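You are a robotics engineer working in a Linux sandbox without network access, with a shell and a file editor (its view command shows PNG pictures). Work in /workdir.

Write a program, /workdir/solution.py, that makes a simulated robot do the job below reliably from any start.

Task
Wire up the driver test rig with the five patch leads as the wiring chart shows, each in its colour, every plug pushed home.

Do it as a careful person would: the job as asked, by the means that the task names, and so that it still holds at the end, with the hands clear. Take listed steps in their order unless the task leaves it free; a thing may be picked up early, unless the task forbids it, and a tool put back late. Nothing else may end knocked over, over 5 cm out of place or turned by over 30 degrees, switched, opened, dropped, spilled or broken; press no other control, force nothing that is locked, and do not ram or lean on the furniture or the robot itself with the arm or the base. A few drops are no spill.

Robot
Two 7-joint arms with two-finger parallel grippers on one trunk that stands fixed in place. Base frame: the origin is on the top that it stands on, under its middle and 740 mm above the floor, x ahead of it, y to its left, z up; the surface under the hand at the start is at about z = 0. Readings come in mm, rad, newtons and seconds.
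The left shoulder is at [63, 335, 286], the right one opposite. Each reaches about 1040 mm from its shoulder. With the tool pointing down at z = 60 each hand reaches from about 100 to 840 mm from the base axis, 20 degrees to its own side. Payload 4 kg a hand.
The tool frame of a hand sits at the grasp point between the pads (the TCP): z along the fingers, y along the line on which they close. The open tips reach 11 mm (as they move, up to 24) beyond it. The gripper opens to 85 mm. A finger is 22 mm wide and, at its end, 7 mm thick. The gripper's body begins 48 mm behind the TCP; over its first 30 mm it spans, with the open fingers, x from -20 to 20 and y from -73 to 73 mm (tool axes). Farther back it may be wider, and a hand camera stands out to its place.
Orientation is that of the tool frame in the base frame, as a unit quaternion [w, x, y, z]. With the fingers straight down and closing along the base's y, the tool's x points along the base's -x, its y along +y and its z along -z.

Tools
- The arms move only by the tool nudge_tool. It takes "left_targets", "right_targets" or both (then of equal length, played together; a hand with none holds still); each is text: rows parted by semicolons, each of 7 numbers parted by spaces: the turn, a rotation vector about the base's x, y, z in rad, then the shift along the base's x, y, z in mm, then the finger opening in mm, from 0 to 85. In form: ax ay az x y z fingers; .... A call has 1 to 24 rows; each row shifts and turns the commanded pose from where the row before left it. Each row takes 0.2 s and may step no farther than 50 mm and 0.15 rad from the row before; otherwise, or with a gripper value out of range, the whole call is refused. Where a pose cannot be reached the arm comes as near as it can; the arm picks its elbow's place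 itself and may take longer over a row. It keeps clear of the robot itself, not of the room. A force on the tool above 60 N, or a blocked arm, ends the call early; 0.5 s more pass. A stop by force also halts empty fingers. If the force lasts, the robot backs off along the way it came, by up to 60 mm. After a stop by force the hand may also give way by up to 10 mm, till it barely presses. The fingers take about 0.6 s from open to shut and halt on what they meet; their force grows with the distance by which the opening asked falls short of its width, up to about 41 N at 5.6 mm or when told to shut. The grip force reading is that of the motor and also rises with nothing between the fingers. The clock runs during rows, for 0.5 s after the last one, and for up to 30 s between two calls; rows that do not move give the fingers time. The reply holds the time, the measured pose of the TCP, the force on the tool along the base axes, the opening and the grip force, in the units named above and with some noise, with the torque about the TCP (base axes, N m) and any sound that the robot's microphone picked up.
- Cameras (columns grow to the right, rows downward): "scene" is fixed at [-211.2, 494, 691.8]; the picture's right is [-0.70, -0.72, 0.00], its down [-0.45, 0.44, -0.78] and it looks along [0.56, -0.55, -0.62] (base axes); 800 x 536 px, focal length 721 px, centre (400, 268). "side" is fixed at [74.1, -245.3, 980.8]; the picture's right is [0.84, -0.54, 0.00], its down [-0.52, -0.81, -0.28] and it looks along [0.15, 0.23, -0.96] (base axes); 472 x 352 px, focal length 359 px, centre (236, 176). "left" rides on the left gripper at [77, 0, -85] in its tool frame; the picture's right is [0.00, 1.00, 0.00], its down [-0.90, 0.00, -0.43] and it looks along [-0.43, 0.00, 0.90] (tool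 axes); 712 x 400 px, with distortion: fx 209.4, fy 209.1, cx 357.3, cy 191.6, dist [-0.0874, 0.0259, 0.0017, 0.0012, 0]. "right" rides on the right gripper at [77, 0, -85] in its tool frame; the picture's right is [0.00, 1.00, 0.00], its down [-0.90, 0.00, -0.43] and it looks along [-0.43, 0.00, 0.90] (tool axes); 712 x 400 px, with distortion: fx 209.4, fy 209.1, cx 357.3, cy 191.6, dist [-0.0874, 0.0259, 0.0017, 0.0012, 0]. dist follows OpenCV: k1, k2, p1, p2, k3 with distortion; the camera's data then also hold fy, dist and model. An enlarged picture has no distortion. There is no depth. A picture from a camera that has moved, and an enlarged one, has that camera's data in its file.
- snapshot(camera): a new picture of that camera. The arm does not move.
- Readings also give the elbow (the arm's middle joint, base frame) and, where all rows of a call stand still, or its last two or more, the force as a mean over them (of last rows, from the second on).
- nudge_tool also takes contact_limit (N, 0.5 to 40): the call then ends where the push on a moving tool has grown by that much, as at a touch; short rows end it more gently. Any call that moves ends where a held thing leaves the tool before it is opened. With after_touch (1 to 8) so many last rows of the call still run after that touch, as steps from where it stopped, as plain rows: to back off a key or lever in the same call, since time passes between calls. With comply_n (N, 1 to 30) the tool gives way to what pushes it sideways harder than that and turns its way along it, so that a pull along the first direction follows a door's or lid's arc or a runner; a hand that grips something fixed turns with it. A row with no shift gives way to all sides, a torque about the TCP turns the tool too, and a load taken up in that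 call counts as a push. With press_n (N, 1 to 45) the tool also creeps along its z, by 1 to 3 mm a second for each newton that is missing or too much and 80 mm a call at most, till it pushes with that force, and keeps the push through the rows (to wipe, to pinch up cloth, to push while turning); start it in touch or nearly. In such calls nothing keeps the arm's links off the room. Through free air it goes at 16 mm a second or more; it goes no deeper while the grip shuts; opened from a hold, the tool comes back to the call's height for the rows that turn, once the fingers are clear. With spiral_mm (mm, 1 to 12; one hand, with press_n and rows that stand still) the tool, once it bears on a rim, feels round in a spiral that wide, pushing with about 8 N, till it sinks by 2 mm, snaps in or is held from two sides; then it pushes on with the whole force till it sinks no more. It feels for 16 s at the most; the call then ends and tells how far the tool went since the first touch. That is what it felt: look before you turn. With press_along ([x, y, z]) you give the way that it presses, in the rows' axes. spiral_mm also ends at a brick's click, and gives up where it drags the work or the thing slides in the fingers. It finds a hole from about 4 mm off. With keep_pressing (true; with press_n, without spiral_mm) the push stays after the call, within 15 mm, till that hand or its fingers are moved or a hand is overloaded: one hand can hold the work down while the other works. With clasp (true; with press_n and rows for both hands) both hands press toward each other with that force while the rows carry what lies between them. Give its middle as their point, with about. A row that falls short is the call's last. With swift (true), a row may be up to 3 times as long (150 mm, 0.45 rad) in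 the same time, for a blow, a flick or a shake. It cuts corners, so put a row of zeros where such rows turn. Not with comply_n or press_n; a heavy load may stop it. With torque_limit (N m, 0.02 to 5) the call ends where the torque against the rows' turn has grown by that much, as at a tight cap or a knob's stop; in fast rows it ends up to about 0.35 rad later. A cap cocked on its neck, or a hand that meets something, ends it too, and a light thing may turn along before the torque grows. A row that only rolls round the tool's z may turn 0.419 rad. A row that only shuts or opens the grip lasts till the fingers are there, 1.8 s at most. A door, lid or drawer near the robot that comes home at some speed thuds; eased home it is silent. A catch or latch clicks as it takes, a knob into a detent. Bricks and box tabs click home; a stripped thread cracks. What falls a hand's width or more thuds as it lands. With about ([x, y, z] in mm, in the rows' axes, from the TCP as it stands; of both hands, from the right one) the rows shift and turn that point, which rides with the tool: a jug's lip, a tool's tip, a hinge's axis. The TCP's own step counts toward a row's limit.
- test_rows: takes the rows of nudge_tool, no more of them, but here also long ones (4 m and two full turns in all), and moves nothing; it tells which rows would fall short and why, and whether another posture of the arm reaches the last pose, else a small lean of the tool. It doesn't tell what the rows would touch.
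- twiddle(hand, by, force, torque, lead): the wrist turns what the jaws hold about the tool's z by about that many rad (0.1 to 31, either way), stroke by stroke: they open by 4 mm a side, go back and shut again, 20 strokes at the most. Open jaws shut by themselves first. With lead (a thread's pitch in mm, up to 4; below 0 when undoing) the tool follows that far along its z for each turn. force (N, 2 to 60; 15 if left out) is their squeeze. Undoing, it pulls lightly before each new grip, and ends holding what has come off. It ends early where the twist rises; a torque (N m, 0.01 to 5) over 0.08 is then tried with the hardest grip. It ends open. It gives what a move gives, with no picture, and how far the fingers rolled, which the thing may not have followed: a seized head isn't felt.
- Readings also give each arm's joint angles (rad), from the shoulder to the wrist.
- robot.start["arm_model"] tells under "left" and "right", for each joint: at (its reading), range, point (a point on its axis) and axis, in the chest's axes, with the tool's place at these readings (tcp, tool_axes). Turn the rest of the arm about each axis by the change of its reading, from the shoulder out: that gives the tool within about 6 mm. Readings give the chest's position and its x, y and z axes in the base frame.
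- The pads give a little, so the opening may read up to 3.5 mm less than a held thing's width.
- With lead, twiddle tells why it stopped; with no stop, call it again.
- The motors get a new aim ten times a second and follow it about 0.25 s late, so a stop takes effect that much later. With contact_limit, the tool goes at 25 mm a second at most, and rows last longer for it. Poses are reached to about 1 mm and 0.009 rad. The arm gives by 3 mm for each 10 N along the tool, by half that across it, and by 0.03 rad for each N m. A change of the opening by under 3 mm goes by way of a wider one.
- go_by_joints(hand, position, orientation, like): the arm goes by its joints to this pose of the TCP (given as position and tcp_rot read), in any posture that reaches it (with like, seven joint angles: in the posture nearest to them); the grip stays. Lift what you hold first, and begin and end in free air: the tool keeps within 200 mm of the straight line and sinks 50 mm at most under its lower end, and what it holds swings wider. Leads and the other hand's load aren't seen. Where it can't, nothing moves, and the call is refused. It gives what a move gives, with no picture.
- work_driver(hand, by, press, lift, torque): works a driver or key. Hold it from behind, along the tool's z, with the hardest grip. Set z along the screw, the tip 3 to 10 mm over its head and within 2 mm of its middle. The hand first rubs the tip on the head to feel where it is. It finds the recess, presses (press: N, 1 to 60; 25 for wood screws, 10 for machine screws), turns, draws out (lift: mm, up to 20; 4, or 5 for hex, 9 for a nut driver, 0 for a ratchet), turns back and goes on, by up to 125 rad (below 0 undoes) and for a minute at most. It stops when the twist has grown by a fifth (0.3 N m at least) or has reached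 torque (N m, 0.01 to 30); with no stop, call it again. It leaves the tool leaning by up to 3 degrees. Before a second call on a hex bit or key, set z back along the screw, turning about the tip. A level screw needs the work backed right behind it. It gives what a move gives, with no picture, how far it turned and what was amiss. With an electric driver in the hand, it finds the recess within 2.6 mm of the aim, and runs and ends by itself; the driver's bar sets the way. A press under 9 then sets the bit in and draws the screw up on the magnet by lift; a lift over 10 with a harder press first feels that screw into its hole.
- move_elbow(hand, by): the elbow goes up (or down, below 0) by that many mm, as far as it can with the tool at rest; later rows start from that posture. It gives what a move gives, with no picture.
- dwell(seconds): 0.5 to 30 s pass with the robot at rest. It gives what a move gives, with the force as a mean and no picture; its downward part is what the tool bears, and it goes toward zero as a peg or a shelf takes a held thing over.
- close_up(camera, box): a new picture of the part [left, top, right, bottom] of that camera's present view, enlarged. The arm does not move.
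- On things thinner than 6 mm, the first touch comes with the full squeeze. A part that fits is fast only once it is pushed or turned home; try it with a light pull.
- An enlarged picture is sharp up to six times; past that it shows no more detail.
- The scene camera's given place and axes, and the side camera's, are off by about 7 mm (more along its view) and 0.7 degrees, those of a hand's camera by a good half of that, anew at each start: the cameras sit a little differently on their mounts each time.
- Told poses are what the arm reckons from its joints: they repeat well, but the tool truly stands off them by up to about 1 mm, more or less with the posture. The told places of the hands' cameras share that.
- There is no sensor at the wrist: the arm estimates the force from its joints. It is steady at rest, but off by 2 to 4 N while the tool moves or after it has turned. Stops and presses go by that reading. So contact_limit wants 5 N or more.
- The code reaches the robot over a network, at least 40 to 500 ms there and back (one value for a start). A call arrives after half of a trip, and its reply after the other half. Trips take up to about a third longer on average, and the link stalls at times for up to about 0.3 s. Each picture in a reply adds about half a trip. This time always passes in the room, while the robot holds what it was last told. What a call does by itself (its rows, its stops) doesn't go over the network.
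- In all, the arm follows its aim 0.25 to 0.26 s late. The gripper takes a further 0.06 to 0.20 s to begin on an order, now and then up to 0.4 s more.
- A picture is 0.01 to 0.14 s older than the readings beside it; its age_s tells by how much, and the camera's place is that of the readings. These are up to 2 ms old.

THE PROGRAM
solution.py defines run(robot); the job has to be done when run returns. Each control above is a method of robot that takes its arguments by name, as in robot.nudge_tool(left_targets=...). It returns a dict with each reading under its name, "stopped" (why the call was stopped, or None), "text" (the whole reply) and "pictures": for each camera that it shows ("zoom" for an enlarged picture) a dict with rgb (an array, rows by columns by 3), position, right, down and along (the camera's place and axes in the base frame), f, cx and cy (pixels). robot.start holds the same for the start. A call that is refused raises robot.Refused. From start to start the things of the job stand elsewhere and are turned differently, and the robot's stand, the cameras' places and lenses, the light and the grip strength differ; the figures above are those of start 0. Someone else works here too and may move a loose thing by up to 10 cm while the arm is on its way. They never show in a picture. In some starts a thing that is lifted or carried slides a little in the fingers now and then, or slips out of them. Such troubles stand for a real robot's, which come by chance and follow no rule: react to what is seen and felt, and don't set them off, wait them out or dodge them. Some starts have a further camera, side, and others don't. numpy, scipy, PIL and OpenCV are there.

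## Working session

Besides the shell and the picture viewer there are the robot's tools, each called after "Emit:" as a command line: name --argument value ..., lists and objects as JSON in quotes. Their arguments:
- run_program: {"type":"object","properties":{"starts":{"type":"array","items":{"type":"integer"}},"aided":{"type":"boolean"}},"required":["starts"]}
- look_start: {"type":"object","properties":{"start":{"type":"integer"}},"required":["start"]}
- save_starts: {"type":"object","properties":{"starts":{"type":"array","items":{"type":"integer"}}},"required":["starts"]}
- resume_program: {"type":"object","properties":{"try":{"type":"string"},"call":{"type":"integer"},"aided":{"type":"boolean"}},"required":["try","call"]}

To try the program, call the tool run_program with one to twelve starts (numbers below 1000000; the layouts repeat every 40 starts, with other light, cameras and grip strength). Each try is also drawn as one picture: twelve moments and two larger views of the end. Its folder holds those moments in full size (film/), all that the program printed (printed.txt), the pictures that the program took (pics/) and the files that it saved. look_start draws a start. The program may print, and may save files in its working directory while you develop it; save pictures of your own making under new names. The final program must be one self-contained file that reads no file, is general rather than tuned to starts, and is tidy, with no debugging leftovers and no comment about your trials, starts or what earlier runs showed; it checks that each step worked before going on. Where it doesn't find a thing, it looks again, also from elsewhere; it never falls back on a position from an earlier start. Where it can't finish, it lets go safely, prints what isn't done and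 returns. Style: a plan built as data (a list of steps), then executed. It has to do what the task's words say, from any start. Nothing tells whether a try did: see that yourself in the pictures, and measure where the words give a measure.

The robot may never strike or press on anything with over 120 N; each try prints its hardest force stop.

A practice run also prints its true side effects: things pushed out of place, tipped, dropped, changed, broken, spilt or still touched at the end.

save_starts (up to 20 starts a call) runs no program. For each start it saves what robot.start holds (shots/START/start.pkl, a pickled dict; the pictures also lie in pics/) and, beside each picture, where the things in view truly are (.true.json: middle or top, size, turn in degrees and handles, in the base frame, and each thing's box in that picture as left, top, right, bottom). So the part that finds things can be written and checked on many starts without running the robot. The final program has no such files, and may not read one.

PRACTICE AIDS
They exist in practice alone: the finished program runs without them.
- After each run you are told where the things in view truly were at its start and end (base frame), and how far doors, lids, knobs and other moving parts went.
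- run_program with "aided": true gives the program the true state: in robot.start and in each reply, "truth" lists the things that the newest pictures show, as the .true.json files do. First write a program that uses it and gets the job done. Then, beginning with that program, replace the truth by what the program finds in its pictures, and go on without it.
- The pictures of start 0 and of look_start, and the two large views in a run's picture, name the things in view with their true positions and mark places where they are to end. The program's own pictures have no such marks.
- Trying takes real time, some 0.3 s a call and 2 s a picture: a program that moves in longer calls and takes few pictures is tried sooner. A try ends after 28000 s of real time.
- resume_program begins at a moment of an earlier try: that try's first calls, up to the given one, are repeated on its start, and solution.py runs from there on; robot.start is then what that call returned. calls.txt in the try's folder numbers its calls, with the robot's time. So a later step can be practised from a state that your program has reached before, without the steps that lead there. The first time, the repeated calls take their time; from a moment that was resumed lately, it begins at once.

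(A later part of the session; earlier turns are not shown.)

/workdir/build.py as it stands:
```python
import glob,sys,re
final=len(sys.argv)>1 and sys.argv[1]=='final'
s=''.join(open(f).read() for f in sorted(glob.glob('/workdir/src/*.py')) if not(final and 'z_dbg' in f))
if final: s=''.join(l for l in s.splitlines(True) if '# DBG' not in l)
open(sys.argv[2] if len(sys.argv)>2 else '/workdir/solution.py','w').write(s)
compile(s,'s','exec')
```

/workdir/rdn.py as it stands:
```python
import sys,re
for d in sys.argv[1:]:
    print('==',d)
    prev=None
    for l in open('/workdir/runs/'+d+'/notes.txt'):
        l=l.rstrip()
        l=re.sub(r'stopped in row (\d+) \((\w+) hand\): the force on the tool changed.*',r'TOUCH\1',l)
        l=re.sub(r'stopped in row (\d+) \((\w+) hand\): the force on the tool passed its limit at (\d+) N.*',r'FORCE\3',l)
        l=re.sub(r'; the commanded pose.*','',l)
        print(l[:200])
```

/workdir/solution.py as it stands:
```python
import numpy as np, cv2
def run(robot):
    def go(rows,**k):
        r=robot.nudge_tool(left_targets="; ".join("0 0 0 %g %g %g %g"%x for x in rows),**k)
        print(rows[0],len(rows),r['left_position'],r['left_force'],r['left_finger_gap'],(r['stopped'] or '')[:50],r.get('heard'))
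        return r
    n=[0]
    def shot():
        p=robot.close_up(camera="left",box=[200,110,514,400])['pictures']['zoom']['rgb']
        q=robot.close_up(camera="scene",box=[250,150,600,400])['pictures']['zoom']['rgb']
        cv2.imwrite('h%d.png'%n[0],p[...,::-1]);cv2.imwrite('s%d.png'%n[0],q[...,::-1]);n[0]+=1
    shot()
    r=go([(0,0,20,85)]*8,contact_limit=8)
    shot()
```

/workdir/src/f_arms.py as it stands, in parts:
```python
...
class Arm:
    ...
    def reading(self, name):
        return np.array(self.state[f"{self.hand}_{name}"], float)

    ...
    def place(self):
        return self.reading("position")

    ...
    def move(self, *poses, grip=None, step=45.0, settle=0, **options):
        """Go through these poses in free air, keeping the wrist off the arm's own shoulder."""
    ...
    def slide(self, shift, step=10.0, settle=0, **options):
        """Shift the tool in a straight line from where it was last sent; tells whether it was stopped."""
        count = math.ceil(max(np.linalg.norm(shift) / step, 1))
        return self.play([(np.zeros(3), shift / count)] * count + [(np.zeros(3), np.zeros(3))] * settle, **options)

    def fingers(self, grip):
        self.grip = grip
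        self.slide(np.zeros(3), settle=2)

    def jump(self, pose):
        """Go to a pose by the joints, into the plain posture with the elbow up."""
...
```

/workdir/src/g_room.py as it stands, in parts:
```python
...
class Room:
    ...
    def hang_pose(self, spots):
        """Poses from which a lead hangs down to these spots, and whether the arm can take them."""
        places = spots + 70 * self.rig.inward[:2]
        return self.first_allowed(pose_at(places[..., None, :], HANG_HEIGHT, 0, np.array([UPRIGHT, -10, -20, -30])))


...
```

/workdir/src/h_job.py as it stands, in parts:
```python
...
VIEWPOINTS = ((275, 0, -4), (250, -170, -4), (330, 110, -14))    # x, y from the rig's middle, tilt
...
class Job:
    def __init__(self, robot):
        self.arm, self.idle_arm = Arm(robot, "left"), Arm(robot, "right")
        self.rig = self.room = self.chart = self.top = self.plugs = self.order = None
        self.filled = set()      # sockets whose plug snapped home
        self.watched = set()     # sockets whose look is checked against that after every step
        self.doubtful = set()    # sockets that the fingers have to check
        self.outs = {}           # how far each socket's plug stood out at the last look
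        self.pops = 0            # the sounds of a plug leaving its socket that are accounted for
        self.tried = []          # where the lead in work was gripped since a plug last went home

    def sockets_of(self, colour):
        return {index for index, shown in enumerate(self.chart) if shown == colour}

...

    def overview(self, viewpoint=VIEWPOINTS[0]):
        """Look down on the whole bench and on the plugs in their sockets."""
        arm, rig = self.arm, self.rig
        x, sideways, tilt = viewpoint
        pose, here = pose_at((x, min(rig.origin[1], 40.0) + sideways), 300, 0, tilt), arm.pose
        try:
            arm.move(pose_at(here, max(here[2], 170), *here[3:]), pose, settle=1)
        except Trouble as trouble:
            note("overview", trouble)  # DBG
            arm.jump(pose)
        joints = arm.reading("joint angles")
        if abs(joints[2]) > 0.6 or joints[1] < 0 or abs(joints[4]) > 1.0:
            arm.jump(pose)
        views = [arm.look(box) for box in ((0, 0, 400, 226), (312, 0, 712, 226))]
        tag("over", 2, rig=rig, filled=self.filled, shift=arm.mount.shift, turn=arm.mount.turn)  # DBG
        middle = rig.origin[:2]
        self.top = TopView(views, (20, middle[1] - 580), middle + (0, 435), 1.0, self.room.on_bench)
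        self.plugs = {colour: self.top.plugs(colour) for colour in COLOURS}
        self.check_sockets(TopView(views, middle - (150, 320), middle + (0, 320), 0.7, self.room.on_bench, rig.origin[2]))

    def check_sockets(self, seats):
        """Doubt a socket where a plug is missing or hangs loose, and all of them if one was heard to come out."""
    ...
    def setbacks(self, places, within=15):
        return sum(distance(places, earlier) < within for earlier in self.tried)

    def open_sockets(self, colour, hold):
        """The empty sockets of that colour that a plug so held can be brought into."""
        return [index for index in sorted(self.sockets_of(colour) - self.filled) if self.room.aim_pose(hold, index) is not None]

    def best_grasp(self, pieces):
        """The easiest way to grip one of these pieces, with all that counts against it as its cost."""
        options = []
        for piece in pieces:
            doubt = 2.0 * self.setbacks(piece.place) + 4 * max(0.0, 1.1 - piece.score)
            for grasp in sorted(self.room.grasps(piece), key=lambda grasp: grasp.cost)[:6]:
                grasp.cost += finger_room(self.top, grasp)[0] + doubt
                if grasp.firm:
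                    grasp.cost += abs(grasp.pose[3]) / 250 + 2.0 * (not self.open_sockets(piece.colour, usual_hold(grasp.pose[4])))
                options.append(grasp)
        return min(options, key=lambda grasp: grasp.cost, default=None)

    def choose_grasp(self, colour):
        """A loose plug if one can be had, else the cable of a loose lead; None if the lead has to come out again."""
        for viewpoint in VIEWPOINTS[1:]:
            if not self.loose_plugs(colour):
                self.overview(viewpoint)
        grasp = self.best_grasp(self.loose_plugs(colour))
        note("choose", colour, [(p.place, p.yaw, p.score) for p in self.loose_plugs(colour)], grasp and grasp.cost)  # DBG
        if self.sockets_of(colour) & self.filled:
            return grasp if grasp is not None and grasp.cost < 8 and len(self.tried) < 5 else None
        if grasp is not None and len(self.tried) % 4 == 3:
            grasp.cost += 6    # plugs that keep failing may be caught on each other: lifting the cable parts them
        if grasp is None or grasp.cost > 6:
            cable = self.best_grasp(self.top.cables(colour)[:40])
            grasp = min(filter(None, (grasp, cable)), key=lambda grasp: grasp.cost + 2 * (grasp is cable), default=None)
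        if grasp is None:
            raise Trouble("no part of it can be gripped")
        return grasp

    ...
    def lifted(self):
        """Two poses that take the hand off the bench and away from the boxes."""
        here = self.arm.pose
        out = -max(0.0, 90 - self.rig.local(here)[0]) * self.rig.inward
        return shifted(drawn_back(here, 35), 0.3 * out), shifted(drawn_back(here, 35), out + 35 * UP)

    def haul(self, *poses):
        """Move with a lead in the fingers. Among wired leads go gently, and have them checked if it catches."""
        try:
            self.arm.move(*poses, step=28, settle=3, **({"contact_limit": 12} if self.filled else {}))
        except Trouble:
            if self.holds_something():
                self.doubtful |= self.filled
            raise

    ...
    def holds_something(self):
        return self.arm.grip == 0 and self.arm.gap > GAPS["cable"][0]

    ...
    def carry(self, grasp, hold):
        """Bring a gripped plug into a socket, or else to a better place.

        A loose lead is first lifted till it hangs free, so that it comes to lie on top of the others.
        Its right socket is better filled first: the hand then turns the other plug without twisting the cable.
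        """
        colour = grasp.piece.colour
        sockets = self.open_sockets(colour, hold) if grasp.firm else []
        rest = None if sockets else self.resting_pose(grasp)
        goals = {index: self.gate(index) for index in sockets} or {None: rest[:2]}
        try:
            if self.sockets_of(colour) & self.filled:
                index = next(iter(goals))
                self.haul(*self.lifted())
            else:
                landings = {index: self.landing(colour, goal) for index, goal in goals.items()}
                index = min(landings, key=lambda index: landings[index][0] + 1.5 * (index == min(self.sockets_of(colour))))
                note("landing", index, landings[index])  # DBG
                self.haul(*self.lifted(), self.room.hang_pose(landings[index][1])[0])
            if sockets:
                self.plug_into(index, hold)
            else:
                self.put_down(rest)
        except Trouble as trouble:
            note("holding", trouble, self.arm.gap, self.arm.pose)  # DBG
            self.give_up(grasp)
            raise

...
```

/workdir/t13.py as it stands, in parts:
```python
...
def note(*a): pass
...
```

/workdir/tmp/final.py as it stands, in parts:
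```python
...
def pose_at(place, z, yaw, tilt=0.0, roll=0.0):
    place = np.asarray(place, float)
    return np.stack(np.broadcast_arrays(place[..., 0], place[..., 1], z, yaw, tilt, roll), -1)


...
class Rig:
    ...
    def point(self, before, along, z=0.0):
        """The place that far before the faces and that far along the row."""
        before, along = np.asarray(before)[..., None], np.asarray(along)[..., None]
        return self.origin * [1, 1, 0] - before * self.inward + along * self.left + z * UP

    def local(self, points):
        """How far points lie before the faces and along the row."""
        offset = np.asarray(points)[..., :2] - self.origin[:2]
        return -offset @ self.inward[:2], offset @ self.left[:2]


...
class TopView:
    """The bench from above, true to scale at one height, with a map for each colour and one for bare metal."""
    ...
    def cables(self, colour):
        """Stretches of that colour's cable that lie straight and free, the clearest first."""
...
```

```bash
cd /workdir && mkdir -p old/src_020 && cp src/*.py old/src_020/ && python3 - <<'EOF'
import re
p='src/h_job.py';s=open(p).read()
def rep(a,b):
    global s
    assert s.count(a)==1,(s.count(a),a)
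    s=s.replace(a,b)
rep('''        self.tried = []          # where the lead in work was gripped since a plug last went home
''','''        self.tried = []          # where the lead in work was gripped since a plug last went home
        self.loops = []          # the outlines of the wired leads on the bench
        self.on_top = None       # the lead that last hung free, and so lies on all others
''')
rep('''        pose, here = pose_at((x, min(rig.origin[1], 40.0) + sideways), 300, 0, tilt), arm.pose
        try:
            arm.move(pose_at(here, max(here[2], 170), *here[3:]), pose, settle=1)
        except Trouble as trouble:
            note("overview", trouble)  # DBG
            arm.jump(pose)
        joints = arm.reading("joint angles")
        if abs(joints[2]) > 0.6 or joints[1] < 0 or abs(joints[4]) > 1.0:
            arm.jump(pose)
''','''        pose = pose_at((x, min(rig.origin[1], 40.0) + sideways), 300, 0, tilt)
        arrived, joints = self.rise_to(pose), arm.reading("joint angles")
        if not arrived or abs(joints[2]) > 0.6 or joints[1] < 0 or abs(joints[4]) > 1.0:
            arm.jump(pose)
''')
rep('''    def overview(self, viewpoint=VIEWPOINTS[0]):
''','''    def gently(self):
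        """Once plugs are in their sockets, a move among the leads is to end before it can pull one out."""
        return {"contact_limit": 12} if self.filled else {}

    def rise_to(self, pose):
        """Take the empty hand up to this pose; tells whether it got there."""
        arm = self.arm
        for _ in range(4):
            here = arm.pose
            try:
                arm.move(pose_at(here, max(here[2], 170), *here[3:]), pose, settle=1, **self.gently())
                return True
            except Trouble as trouble:
                note("RISE", trouble, arm.pose, arm.reading("force"))  # DBG
                if not arm.state["stopped"]:
                    break
                self.shake_off()
        return False

    def shake_off(self):
        """A cable has caught on the empty hand: give it slack and work the fingers, so that it drops off."""
        arm = self.arm
        self.doubtful |= self.filled
        arm.slide(np.zeros(3), settle=3)
        pull = arm.reading("force") * [1, 1, 0]
        sink = np.clip(arm.place[2] - 135, 0, 60)
        arm.slide(45 * pull / max(np.linalg.norm(pull), 3.0) - sink * UP, contact_limit=8)
        for opening in (24.0, OPEN):
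            arm.fingers(opening)

    def overview(self, viewpoint=VIEWPOINTS[0]):
''')
rep('''        self.check_sockets(TopView(views, middle - (150, 320), middle + (0, 320), 0.7, self.room.on_bench, rig.origin[2]))
''','''        self.loops = [self.loop_of(colour) for colour in COLOURS if self.sockets_of(colour) <= self.filled]
        self.check_sockets(TopView(views, middle - (150, 320), middle + (0, 320), 0.7, self.room.on_bench, rig.origin[2]))

    def loop_of(self, colour):
        """The outline of the part of the bench that a wired lead shuts in."""
        ends = self.rig.along[list(self.sockets_of(colour))]
        before, along = self.rig.local(self.top.grid)
        cable = (self.top.maps[colour] > 0.6) & (before < 240) & (along > ends.min() - 70) & (along < ends.max() + 70)
        return cv2.convexHull(np.vstack([self.top.grid[cable], self.rig.point(0, ends)])[:, :2].astype(np.float32))
''')
rep('''    def open_sockets(self, colour, hold):
''','''    def penned(self, piece):
        """Whether the piece lies inside a wired lead's loop, so that lifting it may drag its lead in under that one."""
        if piece.colour == self.on_top or self.sockets_of(piece.colour) & self.filled:
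            return False
        return any(cv2.pointPolygonTest(loop, piece.place.tolist(), True) > 10 for loop in self.loops)

    def open_sockets(self, colour, hold):
''')
rep('''            doubt = 2.0 * self.setbacks(piece.place) + 4 * max(0.0, 1.1 - piece.score)
''','''            doubt = 2.0 * self.setbacks(piece.place) + 4 * max(0.0, 1.1 - piece.score) + 6.0 * self.penned(piece)
            if self.penned(piece) and piece.kind == "plug": note("PENNED", piece)  # DBG
''')
rep("self.top.cables(colour)[:40]","self.top.cables(colour)[:50]")
rep('''            self.arm.move(*poses, step=28, settle=3, **({"contact_limit": 12} if self.filled else {}))
        except Trouble:
            if self.holds_something():
''','''            self.arm.move(*poses, step=28, settle=3, **self.gently())
        except Trouble:
            if np.linalg.norm(self.arm.place - poses[-1][:3]) < 6:
                return
            if self.holds_something():
''')
rep('''                self.haul(*self.lifted(), self.room.hang_pose(landings[index][1])[0])
''','''                self.haul(*self.lifted(), self.room.hang_pose(landings[index][1])[0])
                self.on_top = colour
''')
open(p,'w').write(s)
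EOF
python3 build.py && python3 -c "
import cv2,numpy as np
h=cv2.convexHull(np.random.rand(20,2).astype(np.float32)*100)
print(cv2.pointPolygonTest(h,np.array([50.,50.]).tolist(),True), cv2.__version__)
h=cv2.convexHull(np.array([[0,0],[0,100]],np.float32));print(cv2.pointPolygonTest(h,[5.,5.],True))"; python3 rdn.py 020_start22018 | sed -n 60,130p
```

```text
38.75121583707725 4.12.0
-5.0
156 t389 grip [293.9 -61.7 25.8 106.1 3. 0. ] 24 gap 11.2
156 t389 landing 8 [0.00 [ 234.7 -166.9]]
159 t423 held [-0.4 0.2 -0.6] 0.68
161 t428 enter 8 rise 1.00 roll -7.00 depth 7.04 [-1.7 0.5 1. ] gap 11.2 tilt 3.65
162 t431 push 15 depth 16.4 [-13. 4.6 1.8] snap False gap 11.2
163 t432 push 15 depth 16.5 [-15.7 6.8 4.2] None False gap 11.2
171 t443 DOUBT {1, 4, 7, 9} {0: inf, 1: 1.0, 2: inf, 3: inf, 4: inf, 5: inf, 6: inf, 7: 0.0, 8: 0.0, 9: 0.0}
171 t443 choose blue [[[ 214.9 -206.2] 76.7 1.34]] 0.36
173 t449 grasp (plug blue [ 215.4 -204.7] 76.1 1.49) cost 0.09 firm True
176 t455 grip [ 213.1 -214.1 25.8 76.1 3. 0. ] 24 gap 11.2
179 t468 held [-0.3 0. 0. ] 0.73
181 t474 enter 6 rise 1.00 roll 0.00 depth 5.84 [-3.1 1.6 0.1] gap 11.2 tilt 3.15
182 t476 push 15 depth 16.6 [-12.6 5.5 2.9] snap False gap 11.2
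183 t478 push 15 depth 16.6 [-16.1 5.1 3.7] None False gap 11.2
191 t488 DOUBT {1, 4, 7, 9} {0: inf, 1: 2.0, 2: inf, 3: inf, 4: inf, 5: inf, 6: 4.0, 7: 0.5, 8: 0.5, 9: 1.0}
191 t488 choose black [[[ 360.1 -374.3] 98.8 1.27] [[ 320. -380.6] 97.3 1.23]] 2.93
193 t495 grasp (plug black [ 361. -375.4] 98.8 1.39) cost 0.00 firm False
196 t501 grip [ 361.6 -379.4 27.6 98.8 -20. 0. ] 24 gap 11.2
196 t501 landing None [-0.00 [214.9 -66.8]]
197 t524 put down [ 257.3 -279.6 29.6 68.8 -20. 0. ]
205 t553 DOUBT {1, 4, 7, 9} {0: inf, 1: 1.0, 2: inf, 3: inf, 4: inf, 5: inf, 6: 3.0, 7: 0.0, 8: 0.5, 9: 0.5}
205 t553 choose black [[[ 232.1 -160.6] 61.2 1.28] [[ 271.9 -272.7] 54.9 1.22]] 0.30
207 t558 grasp (plug black [ 272.5 -271.7] 55.7 1.42) cost 0.00 firm True
210 t564 grip [ 267.1 -279.6 25.8 55.7 3. 0. ] 24 gap 11.2
210 t564 landing 5 [0.00 [194.9 -66.8]]
213 t600 held [-0.1 -0.2 -0.4] 0.69
215 t605 enter 5 rise 1.00 roll 0.00 depth 6.94 [-2.8 0.7 -0.3] gap 11.2 tilt 3.43
216 t607 push 15 depth 16.9 [-12.2 3.7 1.6] snap False gap 11.2
217 t609 push 15 depth 16.8 [-15.9 4.8 3.4] None False gap 11.2
225 t619 DOUBT {1, 4, 7, 9} {0: inf, 1: 2.0, 2: inf, 3: inf, 4: inf, 5: 14.5, 6: 3.0, 7: 0.5, 8: 0.5, 9: 1.0}
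225 t619 choose black [[[208. -89.2] 101.2 1.26]] 0.58
227 t625 grasp (plug black [207.7 -87.9] 100.6 1.47) cost 0.11 firm True
230 t632 grip [209.4 -97.3 25.8 100.6 3. 0. ] 24 gap 11.2
233 t646 held [ 0. 0. -0.4] 0.63
235 t651 enter 3 rise 1.00 roll 0.00 depth 7.86 [-3.1 -0.5 -2.6] gap 11.2 tilt 3.26
236 t654 push 15 depth 16.7 [-11.1 2.3 1.3] snap False gap 11.2
237 t655 push 15 depth 16.7 [-14.8 1.5 1.6] None False gap 11.2
245 t666 DOUBT {1, 4, 7, 9} {0: inf, 1: 1.5, 2: inf, 3: 0.0, 4: inf, 5: 5.5, 6: 3.5, 7: 0.0, 8: 0.5, 9: 1.0}
245 t666 choose red [[[132.4 199.9] 116.7 1.35] [[ 95. 180.9] 116.7 1.33]] 2.83
247 t673 grasp (plug red [ 94.2 180.9] 116.7 1.44) cost 0.00 firm False
250 t679 grip [100.8 167.9 27.7 116.7 22. 0. ] 24 gap 11.2
250 t679 landing None [0.00 [315.4 173. ]]
251 t702 put down [159.1 45.5 29.7 116.7 22. 0. ]
260 t736 DOUBT {1, 4, 7, 9} {0: inf, 1: 1.5, 2: inf, 3: -0.5, 4: inf, 5: 1.0, 6: 3.5, 7: 0.0, 8: 0.5, 9: 0.5}
260 t736 choose red [[[297.2 133. ] 59.4 1.27] [[148.6 52.1] 166.7 1.26]] 0.57
262 t741 grasp (plug red [296.5 132.2] 58.2 1.49) cost 0.13 firm True
265 t747 grip [291.4 124.1 25.8 58.2 3. 0. ] 24 gap 11.2
265 t747 landing 2 [0.38 [255.4 153.1]]
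268 t780 held [ 0. 0. -0.4] 0.70
270 t785 enter 2 rise 1.00 roll 0.00 depth 8.34 [-3.1 1. -1.8] gap 11.2 tilt 3.48
271 t788 push 15 depth 16.5 [-12.6 2.2 4.2] snap False gap 11.2
272 t789 push 15 depth 16.6 [-18.1 2.1 5.8] None False gap 11.2
280 t800 DOUBT {1, 4, 7, 9} {0: inf, 1: 1.0, 2: 0.0, 3: -2.0, 4: inf, 5: 0.5, 6: 3.0, 7: 0.5, 8: 0.0, 9: 0.5}
280 t800 choose red [[[247.7 125. ] 92.7 1.39]] 3.71
282 t806 grasp (plug red [247.4 124.3] 92.7 1.50) cost 2.66 firm True
284 t811 descent stopped [ 0.2 -0.5 1.9]
286 t814 grip [247.7 117.7 25.8 92.7 3. 0. ] 20 gap 11.5
287 t818 put down [294.9 132.1 27.8 62.7 3. 0. ]
295 t834 DOUBT {1, 4, 7, 9} {0: inf, 1: 1.5, 2: 0.0, 3: -2.0, 4: inf, 5: 2.0, 6: 3.0, 7: 0.0, 8: 0.5, 9: 1.0}
295 t834 choose red [[[298. 139.9] 62.4 1.26]] 0.61
297 t840 grasp (plug red [297.2 138.2] 61.8 1.48) cost 0.05 firm True
300 t846 grip [292.7 129.8 25.8 61.8 3. 0. ] 24 gap 11.2
303 t856 held [ 0.3 0.2 -2.4] 0.70
305 t862 enter 0 rise 1.00 roll 0.00 depth 7.11 [-3.3 -0.3 1.1] gap 11.2 tilt 5.52
306 t864 push 15 depth 16.6 [-12.4 0. 4.5] snap False gap 11.2
307 t865 push 15 depth 16.6 [-17.9 -1.5 7. ] None False gap 11.2
316 t878 DOUBT {1, 4, 7, 9} {0: -0.5, 1: 1.0, 2: 0.0, 3: -2.0, 4: inf, 5: 6.5, 6: 3.0, 7: -0.5, 8: 0.0, 9: 0.5}
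316 t878 FEEL 9
320 t887 grip [ 406.2 -351.8 50.2 -0.1 12. -14. ] 26 gap 11.2
321 t890 push 15 depth 12.6 [-15.6 7.2 4.8] None False gap 11.2
322 t892 push 15 depth 12.7 [-21.4 10.2 5.9] None False gap 11.2
```

Emit:
run_program --starts '[31018,32008,33011,34036,35031,36022,37024,38039,39034,40018,41013,42033]' --aided true

```text
start 31018: the program ran to its end; ended at 814 s after 272 calls; force stops 0; side effects: none; picture: runs/022_start31018/film.png
truly, at the start (base frame, mm): red patch lead middle [165.0, 89.0, 2.0]; red banana plug middle [96.0, 180.0, 6.0], turned 27.0 degrees; red banana plug middle [133.0, 199.0, 6.0], turned 27.0 degrees; yellow patch lead middle [270.0, -125.0, 4.0]; yellow banana plug middle [224.0, -18.0, 6.0], turned 14.0 degrees; yellow banana plug middle [264.0, -12.0, 6.0], turned 11.0 degrees; black patch lead middle [358.0, -489.0, 2.0]; black banana plug middle [319.0, -381.0, 6.0], turned 9.0 degrees; black banana plug middle [361.0, -374.0, 6.0], turned 9.0 degrees; blue patch lead middle [314.0, -86.0, 2.0]; blue banana plug middle [338.0, 26.0, 6.0], turned -17.0 degrees; blue banana plug middle [375.0, 11.0, 6.0], turned -22.0 degrees; green patch lead middle [335.0, -308.0, 2.0]; green banana plug middle [322.0, -205.0, 6.0], turned -1.0 degrees; green banana plug middle [364.0, -206.0, 6.0], turned -1.0 degrees; wiring chart middle [649.0, -110.0, 133.0], turned -90.0 degrees
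truly, at the end (base frame, mm): red patch lead middle [325.0, 120.0, 27.0]; red banana plug middle [422.0, 51.0, 36.0], turned 89.0 degrees; red banana plug middle [422.0, 181.0, 36.0], turned 90.0 degrees; yellow patch lead middle [344.0, 26.0, 19.0]; yellow banana plug middle [422.0, -76.0, 36.0], turned -90.0 degrees; yellow banana plug middle [422.0, 129.0, 36.0], turned -89.0 degrees; black patch lead middle [317.0, -56.0, 23.0]; black banana plug middle [422.0, -125.0, 36.0], turned -90.0 degrees; black banana plug middle [422.0, -1.0, 36.0], turned 90.0 degrees; blue patch lead middle [328.0, -232.0, 20.0]; blue banana plug middle [422.0, -179.0, 36.0], turned -92.0 degrees; blue banana plug middle [422.0, -303.0, 36.0], turned -89.0 degrees; green patch lead middle [398.0, -261.0, 17.0]; green banana plug middle [422.0, -355.0, 36.0], turned -90.0 degrees; green banana plug middle [422.0, -228.0, 36.0], turned -89.0 degrees; wiring chart middle [649.0, -110.0, 133.0], turned -90.0 degrees
10 []
All five leads are wired.

start 32008: the program ran to its end; ended at 772 s after 266 calls; force stops 0; side effects: none; picture: runs/022_start32008/film.png
truly, at the start (base frame, mm): red patch lead middle [82.0, 107.0, 2.0]; red banana plug middle [99.0, 220.0, 6.0], turned -19.0 degrees; red banana plug middle [139.0, 206.0, 6.0], turned -19.0 degrees; yellow patch lead middle [220.0, -161.0, 2.0]; yellow banana plug middle [145.0, -75.0, 6.0], turned 30.0 degrees; yellow banana plug middle [182.0, -54.0, 6.0], turned 30.0 degrees; black patch lead middle [263.0, -377.0, 2.0]; black banana plug middle [183.0, -295.0, 6.0], turned 34.0 degrees; black banana plug middle [218.0, -272.0, 6.0], turned 34.0 degrees; blue patch lead middle [270.0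, -47.0, 2.0]; blue banana plug middle [258.0, 58.0, 6.0], turned -32.0 degrees; blue banana plug middle [294.0, 36.0, 6.0], turned -32.0 degrees; green patch lead middle [255.0, -228.0, 3.0]; green banana plug middle [237.0, -113.0, 6.0], turned -7.0 degrees; green banana plug middle [278.0, -118.0, 6.0], turned -7.0 degrees; wiring chart middle [599.0, -60.0, 133.0], turned -90.0 degrees
truly, at the end (base frame, mm): red patch lead middle [312.0, 173.0, 21.0]; red banana plug middle [372.0, 231.0, 36.0], turned -91.0 degrees; red banana plug middle [372.0, 101.0, 36.0], turned 91.0 degrees; yellow patch lead middle [315.0, 86.0, 20.0]; yellow banana plug middle [372.0, -26.0, 36.0], turned -90.0 degrees; yellow banana plug middle [372.0, 179.0, 36.0], turned -88.0 degrees; black patch lead middle [269.0, -19.0, 21.0]; black banana plug middle [372.0, -75.0, 36.0], turned -90.0 degrees; black banana plug middle [372.0, 49.0, 36.0], turned 90.0 degrees; blue patch lead middle [280.0, -175.0, 16.0]; blue banana plug middle [372.0, -253.0, 36.0], turned -91.0 degrees; blue banana plug middle [372.0, -129.0, 36.0], turned 90.0 degrees; green patch lead middle [266.0, -244.0, 17.0]; green banana plug middle [372.0, -178.0, 36.0], turned -88.0 degrees; green banana plug middle [372.0, -305.0, 36.0], turned -90.0 degrees; wiring chart middle [599.0, -60.0, 133.0], turned -90.0 degrees
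10 []
All five leads are wired.

start 33011: the program ran to its end; ended at 750 s after 272 calls; force stops 0; side effects: none; picture: runs/022_start33011/film.png
truly, at the start (base frame, mm): red patch lead middle [271.0, 68.0, 5.0]; red banana plug middle [195.0, 159.0, 6.0], turned 32.0 degrees; red banana plug middle [228.0, 167.0, 6.0], turned 35.0 degrees; yellow patch lead middle [323.0, -44.0, 2.0]; yellow banana plug middle [330.0, 61.0, 6.0], turned 2.0 degrees; yellow banana plug middle [372.0, 62.0, 6.0], turned 2.0 degrees; black patch lead middle [304.0, -407.0, 2.0]; black banana plug middle [229.0, -320.0, 6.0], turned 30.0 degrees; black banana plug middle [265.0, -299.0, 6.0], turned 30.0 degrees; blue patch lead middle [259.0, 78.0, 2.0]; blue banana plug middle [302.0, 184.0, 6.0], turned -33.0 degrees; blue banana plug middle [338.0, 161.0, 6.0], turned -32.0 degrees; green patch lead middle [398.0, -175.0, 2.0]; green banana plug middle [338.0, -82.0, 6.0], turned 30.0 degrees; green banana plug middle [374.0, -61.0, 6.0], turned 30.0 degrees; wiring chart middle [649.0, -60.0, 133.0], turned -90.0 degrees
truly, at the end (base frame, mm): red patch lead middle [317.0, 156.0, 22.0]; red banana plug middle [422.0, 231.0, 36.0], turned -92.0 degrees; red banana plug middle [422.0, 101.0, 36.0], turned -89.0 degrees; yellow patch lead middle [354.0, 92.0, 13.0]; yellow banana plug middle [422.0, -26.0, 36.0], turned -89.0 degrees; yellow banana plug middle [422.0, 179.0, 36.0], turned -89.0 degrees; black patch lead middle [366.0, 28.0, 20.0]; black banana plug middle [423.0, -75.0, 36.0], turned -90.0 degrees; black banana plug middle [422.0, 49.0, 36.0], turned 89.0 degrees; blue patch lead middle [316.0, -203.0, 20.0]; blue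 banana plug middle [423.0, -129.0, 36.0], turned -89.0 degrees; blue banana plug middle [423.0, -253.0, 36.0], turned -90.0 degrees; green patch lead middle [327.0, -235.0, 22.0]; green banana plug middle [423.0, -305.0, 36.0], turned -90.0 degrees; green banana plug middle [423.0, -178.0, 36.0], turned 90.0 degrees; wiring chart middle [649.0, -60.0, 133.0], turned -90.0 degrees
10 []
All five leads are wired.

start 34036: the program did not end by itself; ended at 81 s after 46 calls; force stops 0; side effects: the physics blew up; pressed on the robot itself with the arm or base; pressed on ln battery with the arm or base; pressed on low rack with the arm or base; pressed on ln nut with the arm or base; pressed on bench with the arm or base; picture: runs/022_start34036/film.png
truly, at the start (base frame, mm): red patch lead middle [224.0, 151.0, 2.0]; red banana plug middle [162.0, 233.0, 6.0], turned 15.0 degrees; red banana plug middle [202.0, 244.0, 6.0], turned 15.0 degrees; yellow patch lead middle [344.0, -12.0, 4.0]; yellow banana plug middle [331.0, 103.0, 6.0], turned -7.0 degrees; yellow banana plug middle [376.0, 97.0, 6.0], turned -1.0 degrees; black patch lead middle [253.0, -273.0, 2.0]; black banana plug middle [229.0, -161.0, 6.0], turned 1.0 degrees; black banana plug middle [271.0, -160.0, 6.0], turned 1.0 degrees; blue patch lead middle [327.0, 10.0, 3.0]; blue banana plug middle [250.0, 93.0, 6.0], turned 29.0 degrees; blue banana plug middle [285.0, 117.0, 6.0], turned 34.0 degrees; green patch lead middle [389.0, -242.0, 2.0]; green banana plug middle [332.0, -143.0, 6.0], turned 19.0 degrees; green banana plug middle [372.0, -129.0, 6.0], turned 19.0 degrees; wiring chart middle [649.0, -10.0, 133.0], turned -90.0 degrees
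The yellow lead: the fingers did not close on the plug alone.

start 35031: the program ran to its end; ended at 816 s after 300 calls; force stops 0; side effects: none; picture: runs/022_start35031/film.png
truly, at the start (base frame, mm): red patch lead middle [143.0, 159.0, 2.0]; red banana plug middle [139.0, 273.0, 6.0], turned -9.0 degrees; red banana plug middle [181.0, 267.0, 6.0], turned -9.0 degrees; yellow patch lead middle [219.0, -20.0, 2.0]; yellow banana plug middle [238.0, 93.0, 6.0], turned -20.0 degrees; yellow banana plug middle [277.0, 79.0, 6.0], turned -20.0 degrees; black patch lead middle [305.0, -257.0, 3.0]; black banana plug middle [231.0, -170.0, 6.0], turned 29.0 degrees; black banana plug middle [267.0, -149.0, 6.0], turned 30.0 degrees; blue patch lead middle [319.0, 108.0, 2.0]; blue banana plug middle [302.0, 223.0, 6.0], turned -7.0 degrees; blue banana plug middle [344.0, 218.0, 6.0], turned -7.0 degrees; green patch lead middle [307.0, -266.0, 5.0]; green banana plug middle [345.0, -157.0, 6.0], turned -35.0 degrees; green banana plug middle [382.0, -181.0, 6.0], turned -32.0 degrees; wiring chart middle [642.0, -19.0, 133.0], turned -91.0 degrees
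truly, at the end (base frame, mm): red patch lead middle [372.0, 218.0, 15.0]; red banana plug middle [422.0, 281.0, 36.0], turned -88.0 degrees; red banana plug middle [422.0, 151.0, 36.0], turned 90.0 degrees; yellow patch lead middle [344.0, 125.0, 17.0]; yellow banana plug middle [422.0, 24.0, 36.0], turned -89.0 degrees; yellow banana plug middle [422.0, 229.0, 36.0], turned -89.0 degrees; black patch lead middle [333.0, 26.0, 18.0]; black banana plug middle [422.0, -25.0, 36.0], turned -89.0 degrees; black banana plug middle [422.0, 99.0, 36.0], turned -89.0 degrees; blue patch lead middle [315.0, -147.0, 18.0]; blue banana plug middle [422.0, -79.0, 36.0], turned -89.0 degrees; blue banana plug middle [422.0, -203.0, 36.0], turned -89.0 degrees; green patch lead middle [335.0, -200.0, 23.0]; green banana plug middle [422.0, -255.0, 36.0], turned -91.0 degrees; green banana plug middle [423.0, -128.0, 36.0], turned 90.0 degrees; wiring chart middle [642.0, -19.0, 133.0], turned -91.0 degrees
The green lead: the arm was stopped on its way.
10 ['thud', 'pop']
All five leads are wired.

start 36022: the program ran to its end; ended at 899 s after 301 calls; force stops 0; side effects: none; picture: runs/022_start36022/film.png
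truly, at the start (base frame, mm): red patch lead middle [144.0, 161.0, 2.0]; red banana plug middle [122.0, 273.0, 6.0], turned 0.0 degrees; red banana plug middle [164.0, 273.0, 6.0], turned 0.0 degrees; yellow patch lead middle [182.0, -10.0, 2.0]; yellow banana plug middle [193.0, 99.0, 6.0], turned -20.0 degrees; yellow banana plug middle [212.0, 100.0, 6.0], turned -6.0 degrees; black patch lead middle [211.0, -257.0, 2.0]; black banana plug middle [233.0, -145.0, 6.0], turned -22.0 degrees; black banana plug middle [272.0, -160.0, 6.0], turned -22.0 degrees; blue patch lead middle [306.0, 85.0, 2.0]; blue banana plug middle [281.0, 197.0, 6.0], turned 2.0 degrees; blue banana plug middle [323.0, 198.0, 6.0], turned 2.0 degrees; green patch lead middle [361.0, -125.0, 2.0]; green banana plug middle [348.0, -12.0, 6.0], turned -4.0 degrees; green banana plug middle [390.0, -14.0, 6.0], turned -4.0 degrees; wiring chart middle [642.0, 23.0, 133.0], turned -91.0 degrees
truly, at the end (base frame, mm): red patch lead middle [364.0, 272.0, 17.0]; red banana plug middle [422.0, 331.0, 36.0], turned -88.0 degrees; red banana plug middle [422.0, 201.0, 36.0], turned 90.0 degrees; yellow patch lead middle [362.0, 179.0, 23.0]; yellow banana plug middle [422.0, 74.0, 36.0], turned -90.0 degrees; yellow banana plug middle [422.0, 279.0, 36.0], turned -92.0 degrees; black patch lead middle [334.0, 97.0, 16.0]; black banana plug middle [422.0, 25.0, 36.0], turned -90.0 degrees; black banana plug middle [422.0, 149.0, 36.0], turned -89.0 degrees; blue patch lead middle [327.0, -95.0, 17.0]; blue banana plug middle [422.0, -153.0, 36.0], turned -89.0 degrees; blue banana plug middle [422.0, -29.0, 36.0], turned -89.0 degrees; green patch lead middle [364.0, -121.0, 22.0];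 green banana plug middle [422.0, -205.0, 36.0], turned -89.0 degrees; green banana plug middle [423.0, -78.0, 36.0], turned 90.0 degrees; wiring chart middle [642.0, 23.0, 133.0], turned -91.0 degrees
The yellow lead: the fingers landed on something.
The yellow lead: the fingers landed on something.
The yellow lead: the arm was stopped on its way.
10 ['thud']
All five leads are wired.

start 37024: the program ran to its end; ended at 728 s after 234 calls; force stops 0; side effects: none; picture: runs/022_start37024/film.png
truly, at the start (base frame, mm): red patch lead middle [385.0, 206.0, 2.0]; red banana plug middle [331.0, 307.0, 6.0], turned 18.0 degrees; red banana plug middle [371.0, 319.0, 6.0], turned 18.0 degrees; yellow patch lead middle [226.0, -94.0, 2.0]; yellow banana plug middle [154.0, -21.0, 6.0], turned 33.0 degrees; yellow banana plug middle [189.0, 1.0, 6.0], turned 33.0 degrees; black patch lead middle [215.0, -271.0, 2.0]; black banana plug middle [228.0, -157.0, 6.0], turned -17.0 degrees; black banana plug middle [268.0, -170.0, 6.0], turned -17.0 degrees; blue patch lead middle [294.0, 80.0, 2.0]; blue banana plug middle [295.0, 195.0, 6.0], turned -11.0 degrees; blue banana plug middle [336.0, 187.0, 6.0], turned -11.0 degrees; green patch lead middle [267.0, -188.0, 3.0]; green banana plug middle [306.0, -80.0, 6.0], turned -30.0 degrees; green banana plug middle [342.0, -101.0, 6.0], turned -30.0 degrees; wiring chart middle [649.0, -10.0, 133.0], turned -90.0 degrees
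truly, at the end (base frame, mm): red patch lead middle [375.0, 238.0, 15.0]; red banana plug middle [422.0, 151.0, 36.0], turned -89.0 degrees; red banana plug middle [422.0, 281.0, 36.0], turned -89.0 degrees; yellow patch lead middle [333.0, 126.0, 13.0]; yellow banana plug middle [422.0, 229.0, 36.0], turned -89.0 degrees; yellow banana plug middle [422.0, 24.0, 36.0], turned -89.0 degrees; black patch lead middle [373.0, 49.0, 16.0]; black banana plug middle [422.0, -25.0, 36.0], turned -90.0 degrees; black banana plug middle [422.0, 99.0, 36.0], turned -89.0 degrees; blue patch lead middle [315.0, -140.0, 18.0]; blue banana plug middle [423.0, -79.0, 36.0], turned -90.0 degrees; blue banana plug middle [423.0, -203.0, 36.0], turned -90.0 degrees; green patch lead middle [315.0, -199.0, 22.0]; green banana plug middle [423.0, -128.0, 36.0], turned -90.0 degrees; green banana plug middle [423.0, -255.0, 36.0], turned -90.0 degrees; wiring chart middle [649.0, -10.0, 133.0], turned -90.0 degrees
10 []
All five leads are wired.

start 38039: the program ran to its end; ended at 648 s after 233 calls; force stops 0; side effects: none; picture: runs/022_start38039/film.png
truly, at the start (base frame, mm): red patch lead middle [241.0, 224.0, 2.0]; red banana plug middle [262.0, 337.0, 6.0], turned -21.0 degrees; red banana plug middle [301.0, 322.0, 6.0], turned -21.0 degrees; yellow patch lead middle [272.0, -108.0, 2.0]; yellow banana plug middle [204.0, -16.0, 6.0], turned 26.0 degrees; yellow banana plug middle [241.0, 2.0, 6.0], turned 26.0 degrees; black patch lead middle [308.0, -402.0, 3.0]; black banana plug middle [285.0, -289.0, 6.0], turned 1.0 degrees; black banana plug middle [328.0, -289.0, 6.0], turned -1.0 degrees; blue patch lead middle [316.0,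 70.0, 2.0]; blue banana plug middle [308.0, 184.0, 6.0], turned -6.0 degrees; blue banana plug middle [350.0, 179.0, 6.0], turned -6.0 degrees; green patch lead middle [345.0, -261.0, 2.0]; green banana plug middle [344.0, -147.0, 6.0], turned -10.0 degrees; green banana plug middle [386.0, -154.0, 6.0], turned -10.0 degrees; wiring chart middle [649.0, -10.0, 133.0], turned -90.0 degrees
truly, at the end (base frame, mm): red patch lead middle [318.0, 209.0, 15.0]; red banana plug middle [422.0, 281.0, 36.0], turned -89.0 degrees; red banana plug middle [422.0, 151.0, 36.0], turned -90.0 degrees; yellow patch lead middle [354.0, 142.0, 24.0]; yellow banana plug middle [422.0, 24.0, 36.0], turned -90.0 degrees; yellow banana plug middle [422.0, 229.0, 36.0], turned -88.0 degrees; black patch lead middle [326.0, 39.0, 17.0]; black banana plug middle [422.0, -25.0, 36.0], turned -89.0 degrees; black banana plug middle [422.0, 99.0, 36.0], turned -89.0 degrees; blue patch lead middle [316.0, -140.0, 17.0]; blue banana plug middle [423.0, -79.0, 36.0], turned -90.0 degrees; blue banana plug middle [423.0, -203.0, 36.0], turned -90.0 degrees; green patch lead middle [328.0, -194.0, 16.0]; green banana plug middle [423.0, -255.0, 36.0], turned -89.0 degrees; green banana plug middle [423.0, -128.0, 36.0], turned -90.0 degrees; wiring chart middle [649.0, -10.0, 133.0], turned -90.0 degrees
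10 []
All five leads are wired.

start 39034: the program ran to its end; ended at 821 s after 285 calls; force stops 0; side effects: none; picture: runs/022_start39034/film.png
truly, at the start (base frame, mm): red patch lead middle [162.0, 155.0, 2.0]; red banana plug middle [196.0, 265.0, 6.0], turned -28.0 degrees; red banana plug middle [233.0, 245.0, 6.0], turned -28.0 degrees; yellow patch lead middle [247.0, -51.0, 2.0]; yellow banana plug middle [185.0, 44.0, 6.0], turned 25.0 degrees; yellow banana plug middle [198.0, 49.0, 6.0], turned 37.0 degrees; black patch lead middle [278.0, -257.0, 2.0]; black banana plug middle [232.0, -152.0, 6.0], turned 13.0 degrees; black banana plug middle [272.0, -143.0, 6.0], turned 14.0 degrees; blue patch lead middle [300.0, 38.0, 2.0]; blue banana plug middle [336.0, 146.0, 6.0], turned -30.0 degrees; blue banana plug middle [373.0, 126.0, 6.0], turned -30.0 degrees; green patch lead middle [394.0, -232.0, 2.0]; green banana plug middle [335.0, -135.0, 6.0], turned 24.0 degrees; green banana plug middle [373.0, -118.0, 6.0], turned 24.0 degrees; wiring chart middle [649.0, -10.0, 133.0], turned -90.0 degrees
truly, at the end (base frame, mm): red patch lead middle [336.0, 228.0, 17.0]; red banana plug middle [422.0, 151.0, 36.0], turned -90.0 degrees; red banana plug middle [422.0, 281.0, 36.0], turned 87.0 degrees; yellow patch lead middle [325.0, 118.0, 30.0]; yellow banana plug middle [422.0, 229.0, 36.0], turned -90.0 degrees; yellow banana plug middle [422.0, 24.0, 36.0], turned -90.0 degrees; black patch lead middle [329.0, 56.0, 23.0]; black banana plug middle [422.0, -25.0, 36.0], turned -90.0 degrees; black banana plug middle [422.0, 99.0, 36.0], turned 90.0 degrees; blue patch lead middle [318.0, -133.0, 23.0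]; blue banana plug middle [423.0, -203.0, 36.0], turned -89.0 degrees; blue banana plug middle [422.0, -79.0, 36.0], turned 90.0 degrees; green patch lead middle [328.0, -195.0, 17.0]; green banana plug middle [423.0, -255.0, 36.0], turned -90.0 degrees; green banana plug middle [423.0, -128.0, 36.0], turned -90.0 degrees; wiring chart middle [649.0, -10.0, 133.0], turned -90.0 degrees
10 []
All five leads are wired.

start 40018: the program ran to its end; ended at 842 s after 267 calls; force stops 0; side effects: none; picture: runs/022_start40018/film.png
truly, at the start (base frame, mm): red patch lead middle [165.0, 89.0, 2.0]; red banana plug middle [96.0, 180.0, 6.0], turned 27.0 degrees; red banana plug middle [133.0, 199.0, 6.0], turned 27.0 degrees; yellow patch lead middle [270.0, -125.0, 4.0]; yellow banana plug middle [224.0, -18.0, 6.0], turned 14.0 degrees; yellow banana plug middle [264.0, -12.0, 6.0], turned 11.0 degrees; black patch lead middle [358.0, -489.0, 2.0]; black banana plug middle [319.0, -381.0, 6.0], turned 9.0 degrees; black banana plug middle [361.0, -374.0, 6.0], turned 9.0 degrees; blue patch lead middle [314.0, -86.0, 2.0]; blue banana plug middle [338.0, 26.0, 6.0], turned -17.0 degrees; blue banana plug middle [375.0, 11.0, 6.0], turned -22.0 degrees; green patch lead middle [335.0, -308.0, 2.0]; green banana plug middle [322.0, -205.0, 6.0], turned -1.0 degrees; green banana plug middle [364.0, -206.0, 6.0], turned -1.0 degrees; wiring chart middle [649.0, -110.0, 133.0], turned -90.0 degrees
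truly, at the end (base frame, mm): red patch lead middle [331.0, 114.0, 18.0]; red banana plug middle [422.0, 51.0, 36.0], turned -90.0 degrees; red banana plug middle [422.0, 181.0, 36.0], turned -91.0 degrees; yellow patch lead middle [345.0, 27.0, 18.0]; yellow banana plug middle [422.0, -76.0, 36.0], turned -90.0 degrees; yellow banana plug middle [422.0, 129.0, 36.0], turned -89.0 degrees; black patch lead middle [336.0, -63.0, 19.0]; black banana plug middle [422.0, -1.0, 36.0], turned 90.0 degrees; black banana plug middle [422.0, -125.0, 36.0], turned -91.0 degrees; blue patch lead middle [317.0, -245.0, 19.0]; blue banana plug middle [422.0, -303.0, 36.0], turned 90.0 degrees; blue banana plug middle [422.0, -179.0, 36.0], turned 90.0 degrees; green patch lead middle [397.0, -261.0, 16.0]; green banana plug middle [422.0, -355.0, 36.0], turned -90.0 degrees; green banana plug middle [422.0, -228.0, 36.0], turned -90.0 degrees; wiring chart middle [649.0, -110.0, 133.0], turned -90.0 degrees
10 []
All five leads are wired.

start 41013: the program ran to its end; ended at 708 s after 244 calls; force stops 0; side effects: none; picture: runs/022_start41013/film.png
truly, at the start (base frame, mm): red patch lead middle [311.0, 159.0, 2.0]; red banana plug middle [332.0, 272.0, 6.0], turned -21.0 degrees; red banana plug middle [371.0, 257.0, 6.0], turned -21.0 degrees; yellow patch lead middle [287.0, -127.0, 2.0]; yellow banana plug middle [219.0, -35.0, 6.0], turned 26.0 degrees; yellow banana plug middle [256.0, -17.0, 6.0], turned 26.0 degrees; black patch lead middle [256.0, -364.0, 2.0]; black banana plug middle [226.0, -254.0, 6.0], turned 5.0 degrees; black banana plug middle [268.0, -250.0, 6.0], turned 5.0 degrees; blue patch lead middle [399.0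, -60.0, 2.0]; blue banana plug middle [358.0, 45.0, 6.0], turned 15.0 degrees; blue banana plug middle [399.0, 56.0, 6.0], turned 15.0 degrees; green patch lead middle [402.0, -378.0, 2.0]; green banana plug middle [341.0, -281.0, 6.0], turned 21.0 degrees; green banana plug middle [380.0, -266.0, 6.0], turned 21.0 degrees; wiring chart middle [649.0, -110.0, 133.0], turned -90.0 degrees
truly, at the end (base frame, mm): red patch lead middle [329.0, 119.0, 17.0]; red banana plug middle [422.0, 51.0, 36.0], turned -89.0 degrees; red banana plug middle [422.0, 181.0, 36.0], turned -88.0 degrees; yellow patch lead middle [342.0, 25.0, 21.0]; yellow banana plug middle [422.0, -76.0, 36.0], turned -90.0 degrees; yellow banana plug middle [422.0, 129.0, 36.0], turned -89.0 degrees; black patch lead middle [330.0, -55.0, 22.0]; black banana plug middle [423.0, -125.0, 36.0], turned -90.0 degrees; black banana plug middle [422.0, -1.0, 36.0], turned -89.0 degrees; blue patch lead middle [321.0, -234.0, 15.0]; blue banana plug middle [423.0, -303.0, 36.0], turned -90.0 degrees; blue banana plug middle [423.0, -179.0, 36.0], turned -92.0 degrees; green patch lead middle [316.0, -292.0, 15.0]; green banana plug middle [423.0, -228.0, 36.0], turned -89.0 degrees; green banana plug middle [422.0, -355.0, 36.0], turned -89.0 degrees; wiring chart middle [649.0, -110.0, 133.0], turned -90.0 degrees
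10 []
All five leads are wired.

start 42033: the program ran to its end; ended at 805 s after 244 calls; force stops 0; side effects: none; picture: runs/022_start42033/film.png
truly, at the start (base frame, mm): red patch lead middle [200.0, 133.0, 2.0]; red banana plug middle [138.0, 230.0, 6.0], turned 22.0 degrees; red banana plug middle [177.0, 246.0, 6.0], turned 22.0 degrees; yellow patch lead middle [167.0, -73.0, 2.0]; yellow banana plug middle [181.0, 40.0, 6.0], turned -18.0 degrees; yellow banana plug middle [221.0, 28.0, 6.0], turned -18.0 degrees; black patch lead middle [271.0, -276.0, 2.0]; black banana plug middle [236.0, -167.0, 6.0], turned 7.0 degrees; black banana plug middle [278.0, -162.0, 6.0], turned 7.0 degrees; blue patch lead middle [398.0, 134.0, 2.0]; blue banana plug middle [344.0, 233.0, 6.0], turned 22.0 degrees; blue banana plug middle [383.0, 249.0, 6.0], turned 22.0 degrees; green patch lead middle [327.0, -164.0, 2.0]; green banana plug middle [291.0, -56.0, 6.0], turned 8.0 degrees; green banana plug middle [332.0, -50.0, 6.0], turned 8.0 degrees; wiring chart middle [650.0, -25.0, 133.0], turned -90.0 degrees
truly, at the end (base frame, mm): red patch lead middle [356.0, 218.0, 20.0]; red banana plug middle [422.0, 281.0, 36.0], turned -88.0 degrees; red banana plug middle [422.0, 151.0, 36.0], turned -90.0 degrees; yellow patch lead middle [325.0, 125.0, 17.0]; yellow banana plug middle [422.0, 229.0, 36.0], turned -88.0 degrees; yellow banana plug middle [422.0, 24.0, 36.0], turned -89.0 degrees; black patch lead middle [321.0, 37.0, 23.0]; black banana plug middle [422.0, -25.0, 36.0], turned -90.0 degrees; black banana plug middle [422.0, 99.0, 36.0], turned 90.0 degrees; blue patch lead middle [321.0, -133.0, 24.0]; blue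 banana plug middle [423.0, -203.0, 36.0], turned -90.0 degrees; blue banana plug middle [422.0, -79.0, 36.0], turned 90.0 degrees; green patch lead middle [327.0, -190.0, 18.0]; green banana plug middle [422.0, -255.0, 36.0], turned -89.0 degrees; green banana plug middle [423.0, -128.0, 36.0], turned -89.0 degrees; wiring chart middle [650.0, -25.0, 133.0], turned -90.0 degrees
10 []
All five leads are wired.
```

```bash
cd /workdir && ls runs/022_start34036 runs/022_start34036/pics | head -60; python3 rdn.py 022_start34036; tail -15 runs/022_start34036/calls.txt | cut -c1-400; grep -l RISE runs/022*/notes.txt; grep -c PENNED runs/022*/notes.txt
```

```text
runs/022_start34036:
calls.txt
film
film.png
notes.txt
pics
printed.txt
solution.py

runs/022_start34036/pics:
000_left.json
000_left.png
000_right.json
000_right.png
000_scene.json
000_scene.png
000_side.json
000_side.png
004_zoom.json
004_zoom.png
005_zoom.json
005_zoom.png
008_zoom.json
008_zoom.png
010_zoom.json
010_zoom.png
011_zoom.json
011_zoom.png
013_zoom.json
013_zoom.png
014_zoom.json
014_zoom.png
017_zoom.json
017_zoom.png
018_zoom.json
018_zoom.png
021_zoom.json
021_zoom.png
023_zoom.json
023_zoom.png
024_zoom.json
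024_zoom.png
027_zoom.json
027_zoom.png
035_zoom.json
035_zoom.png
050_zoom.json
050_zoom.png
051_zoom.json
051_zoom.png
053_zoom.json
053_zoom.png
== 022_start34036
15 t20 survey [435. 13.5 36.1] [-2.7 -1.2 10.4] [-0.1 -0.1 0.2]
20 t26 order [yellow green blue black red] {'blue': {'yellow', 'black'}, 'black': {'yellow', 'blue'}}
20 t26 choose yellow [[[331.2 102.8] 85.5 1.40] [[376.1 97. ] 87.9 1.35]] 0.79
22 t32 grasp (plug yellow [330.5 103.3] 85.5 1.50) cost 0.07 firm True
25 t37 grip [329.7 93.7 25.8 85.5 3. 0. ] 24 gap 11.2
25 t37 landing 4 [0.33 [315. 213.5]]
28 t46 held [-0.7 0. -0.6] 0.69
30 t51 enter 4 rise 1.00 roll 0.00 depth 7.22 [-2.9 -0.4 1.5] gap 11.2 tilt 3.59
31 t53 push 15 depth 16.3 [-14.6 0.3 4.3] snap False gap 11.2
32 t55 push 15 depth 16.2 [-18.7 1.6 5.9] None False gap 11.2
41 t72 choose yellow [[[372.7 114.7] 36.7 1.13]] 3.43
43 t76 grasp (plug yellow [373.8 116.1] 38.2 1.33) cost 3.74 firm True
46 t81 grip [368.6 112. 25.8 38.2 3. 0. ] 32 gap 0.00
46 t81 TROUBLE the fingers did not close on the plug alone
32 54.8 s nudge_tool
33 56.4 s nudge_tool
34 57.7 s nudge_tool
35 59.1 s nudge_tool
36 60.1 s nudge_tool
37 61.4 s nudge_tool
38 63.2 s nudge_tool
39 72.2 s nudge_tool
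40 72.4 s close_up
41 72.6 s close_up
42 76.1 s nudge_tool
43 76.3 s close_up
44 78.5 s nudge_tool
45 80.1 s nudge_tool
46 81.1 s nudge_tool
runs/022_start31018/notes.txt:2
runs/022_start32008/notes.txt:3
runs/022_start33011/notes.txt:0
runs/022_start34036/notes.txt:0
runs/022_start35031/notes.txt:0
runs/022_start36022/notes.txt:2
runs/022_start37024/notes.txt:1
runs/022_start38039/notes.txt:1
runs/022_start39034/notes.txt:1
runs/022_start40018/notes.txt:2
runs/022_start41013/notes.txt:0
runs/022_start42033/notes.txt:0
```

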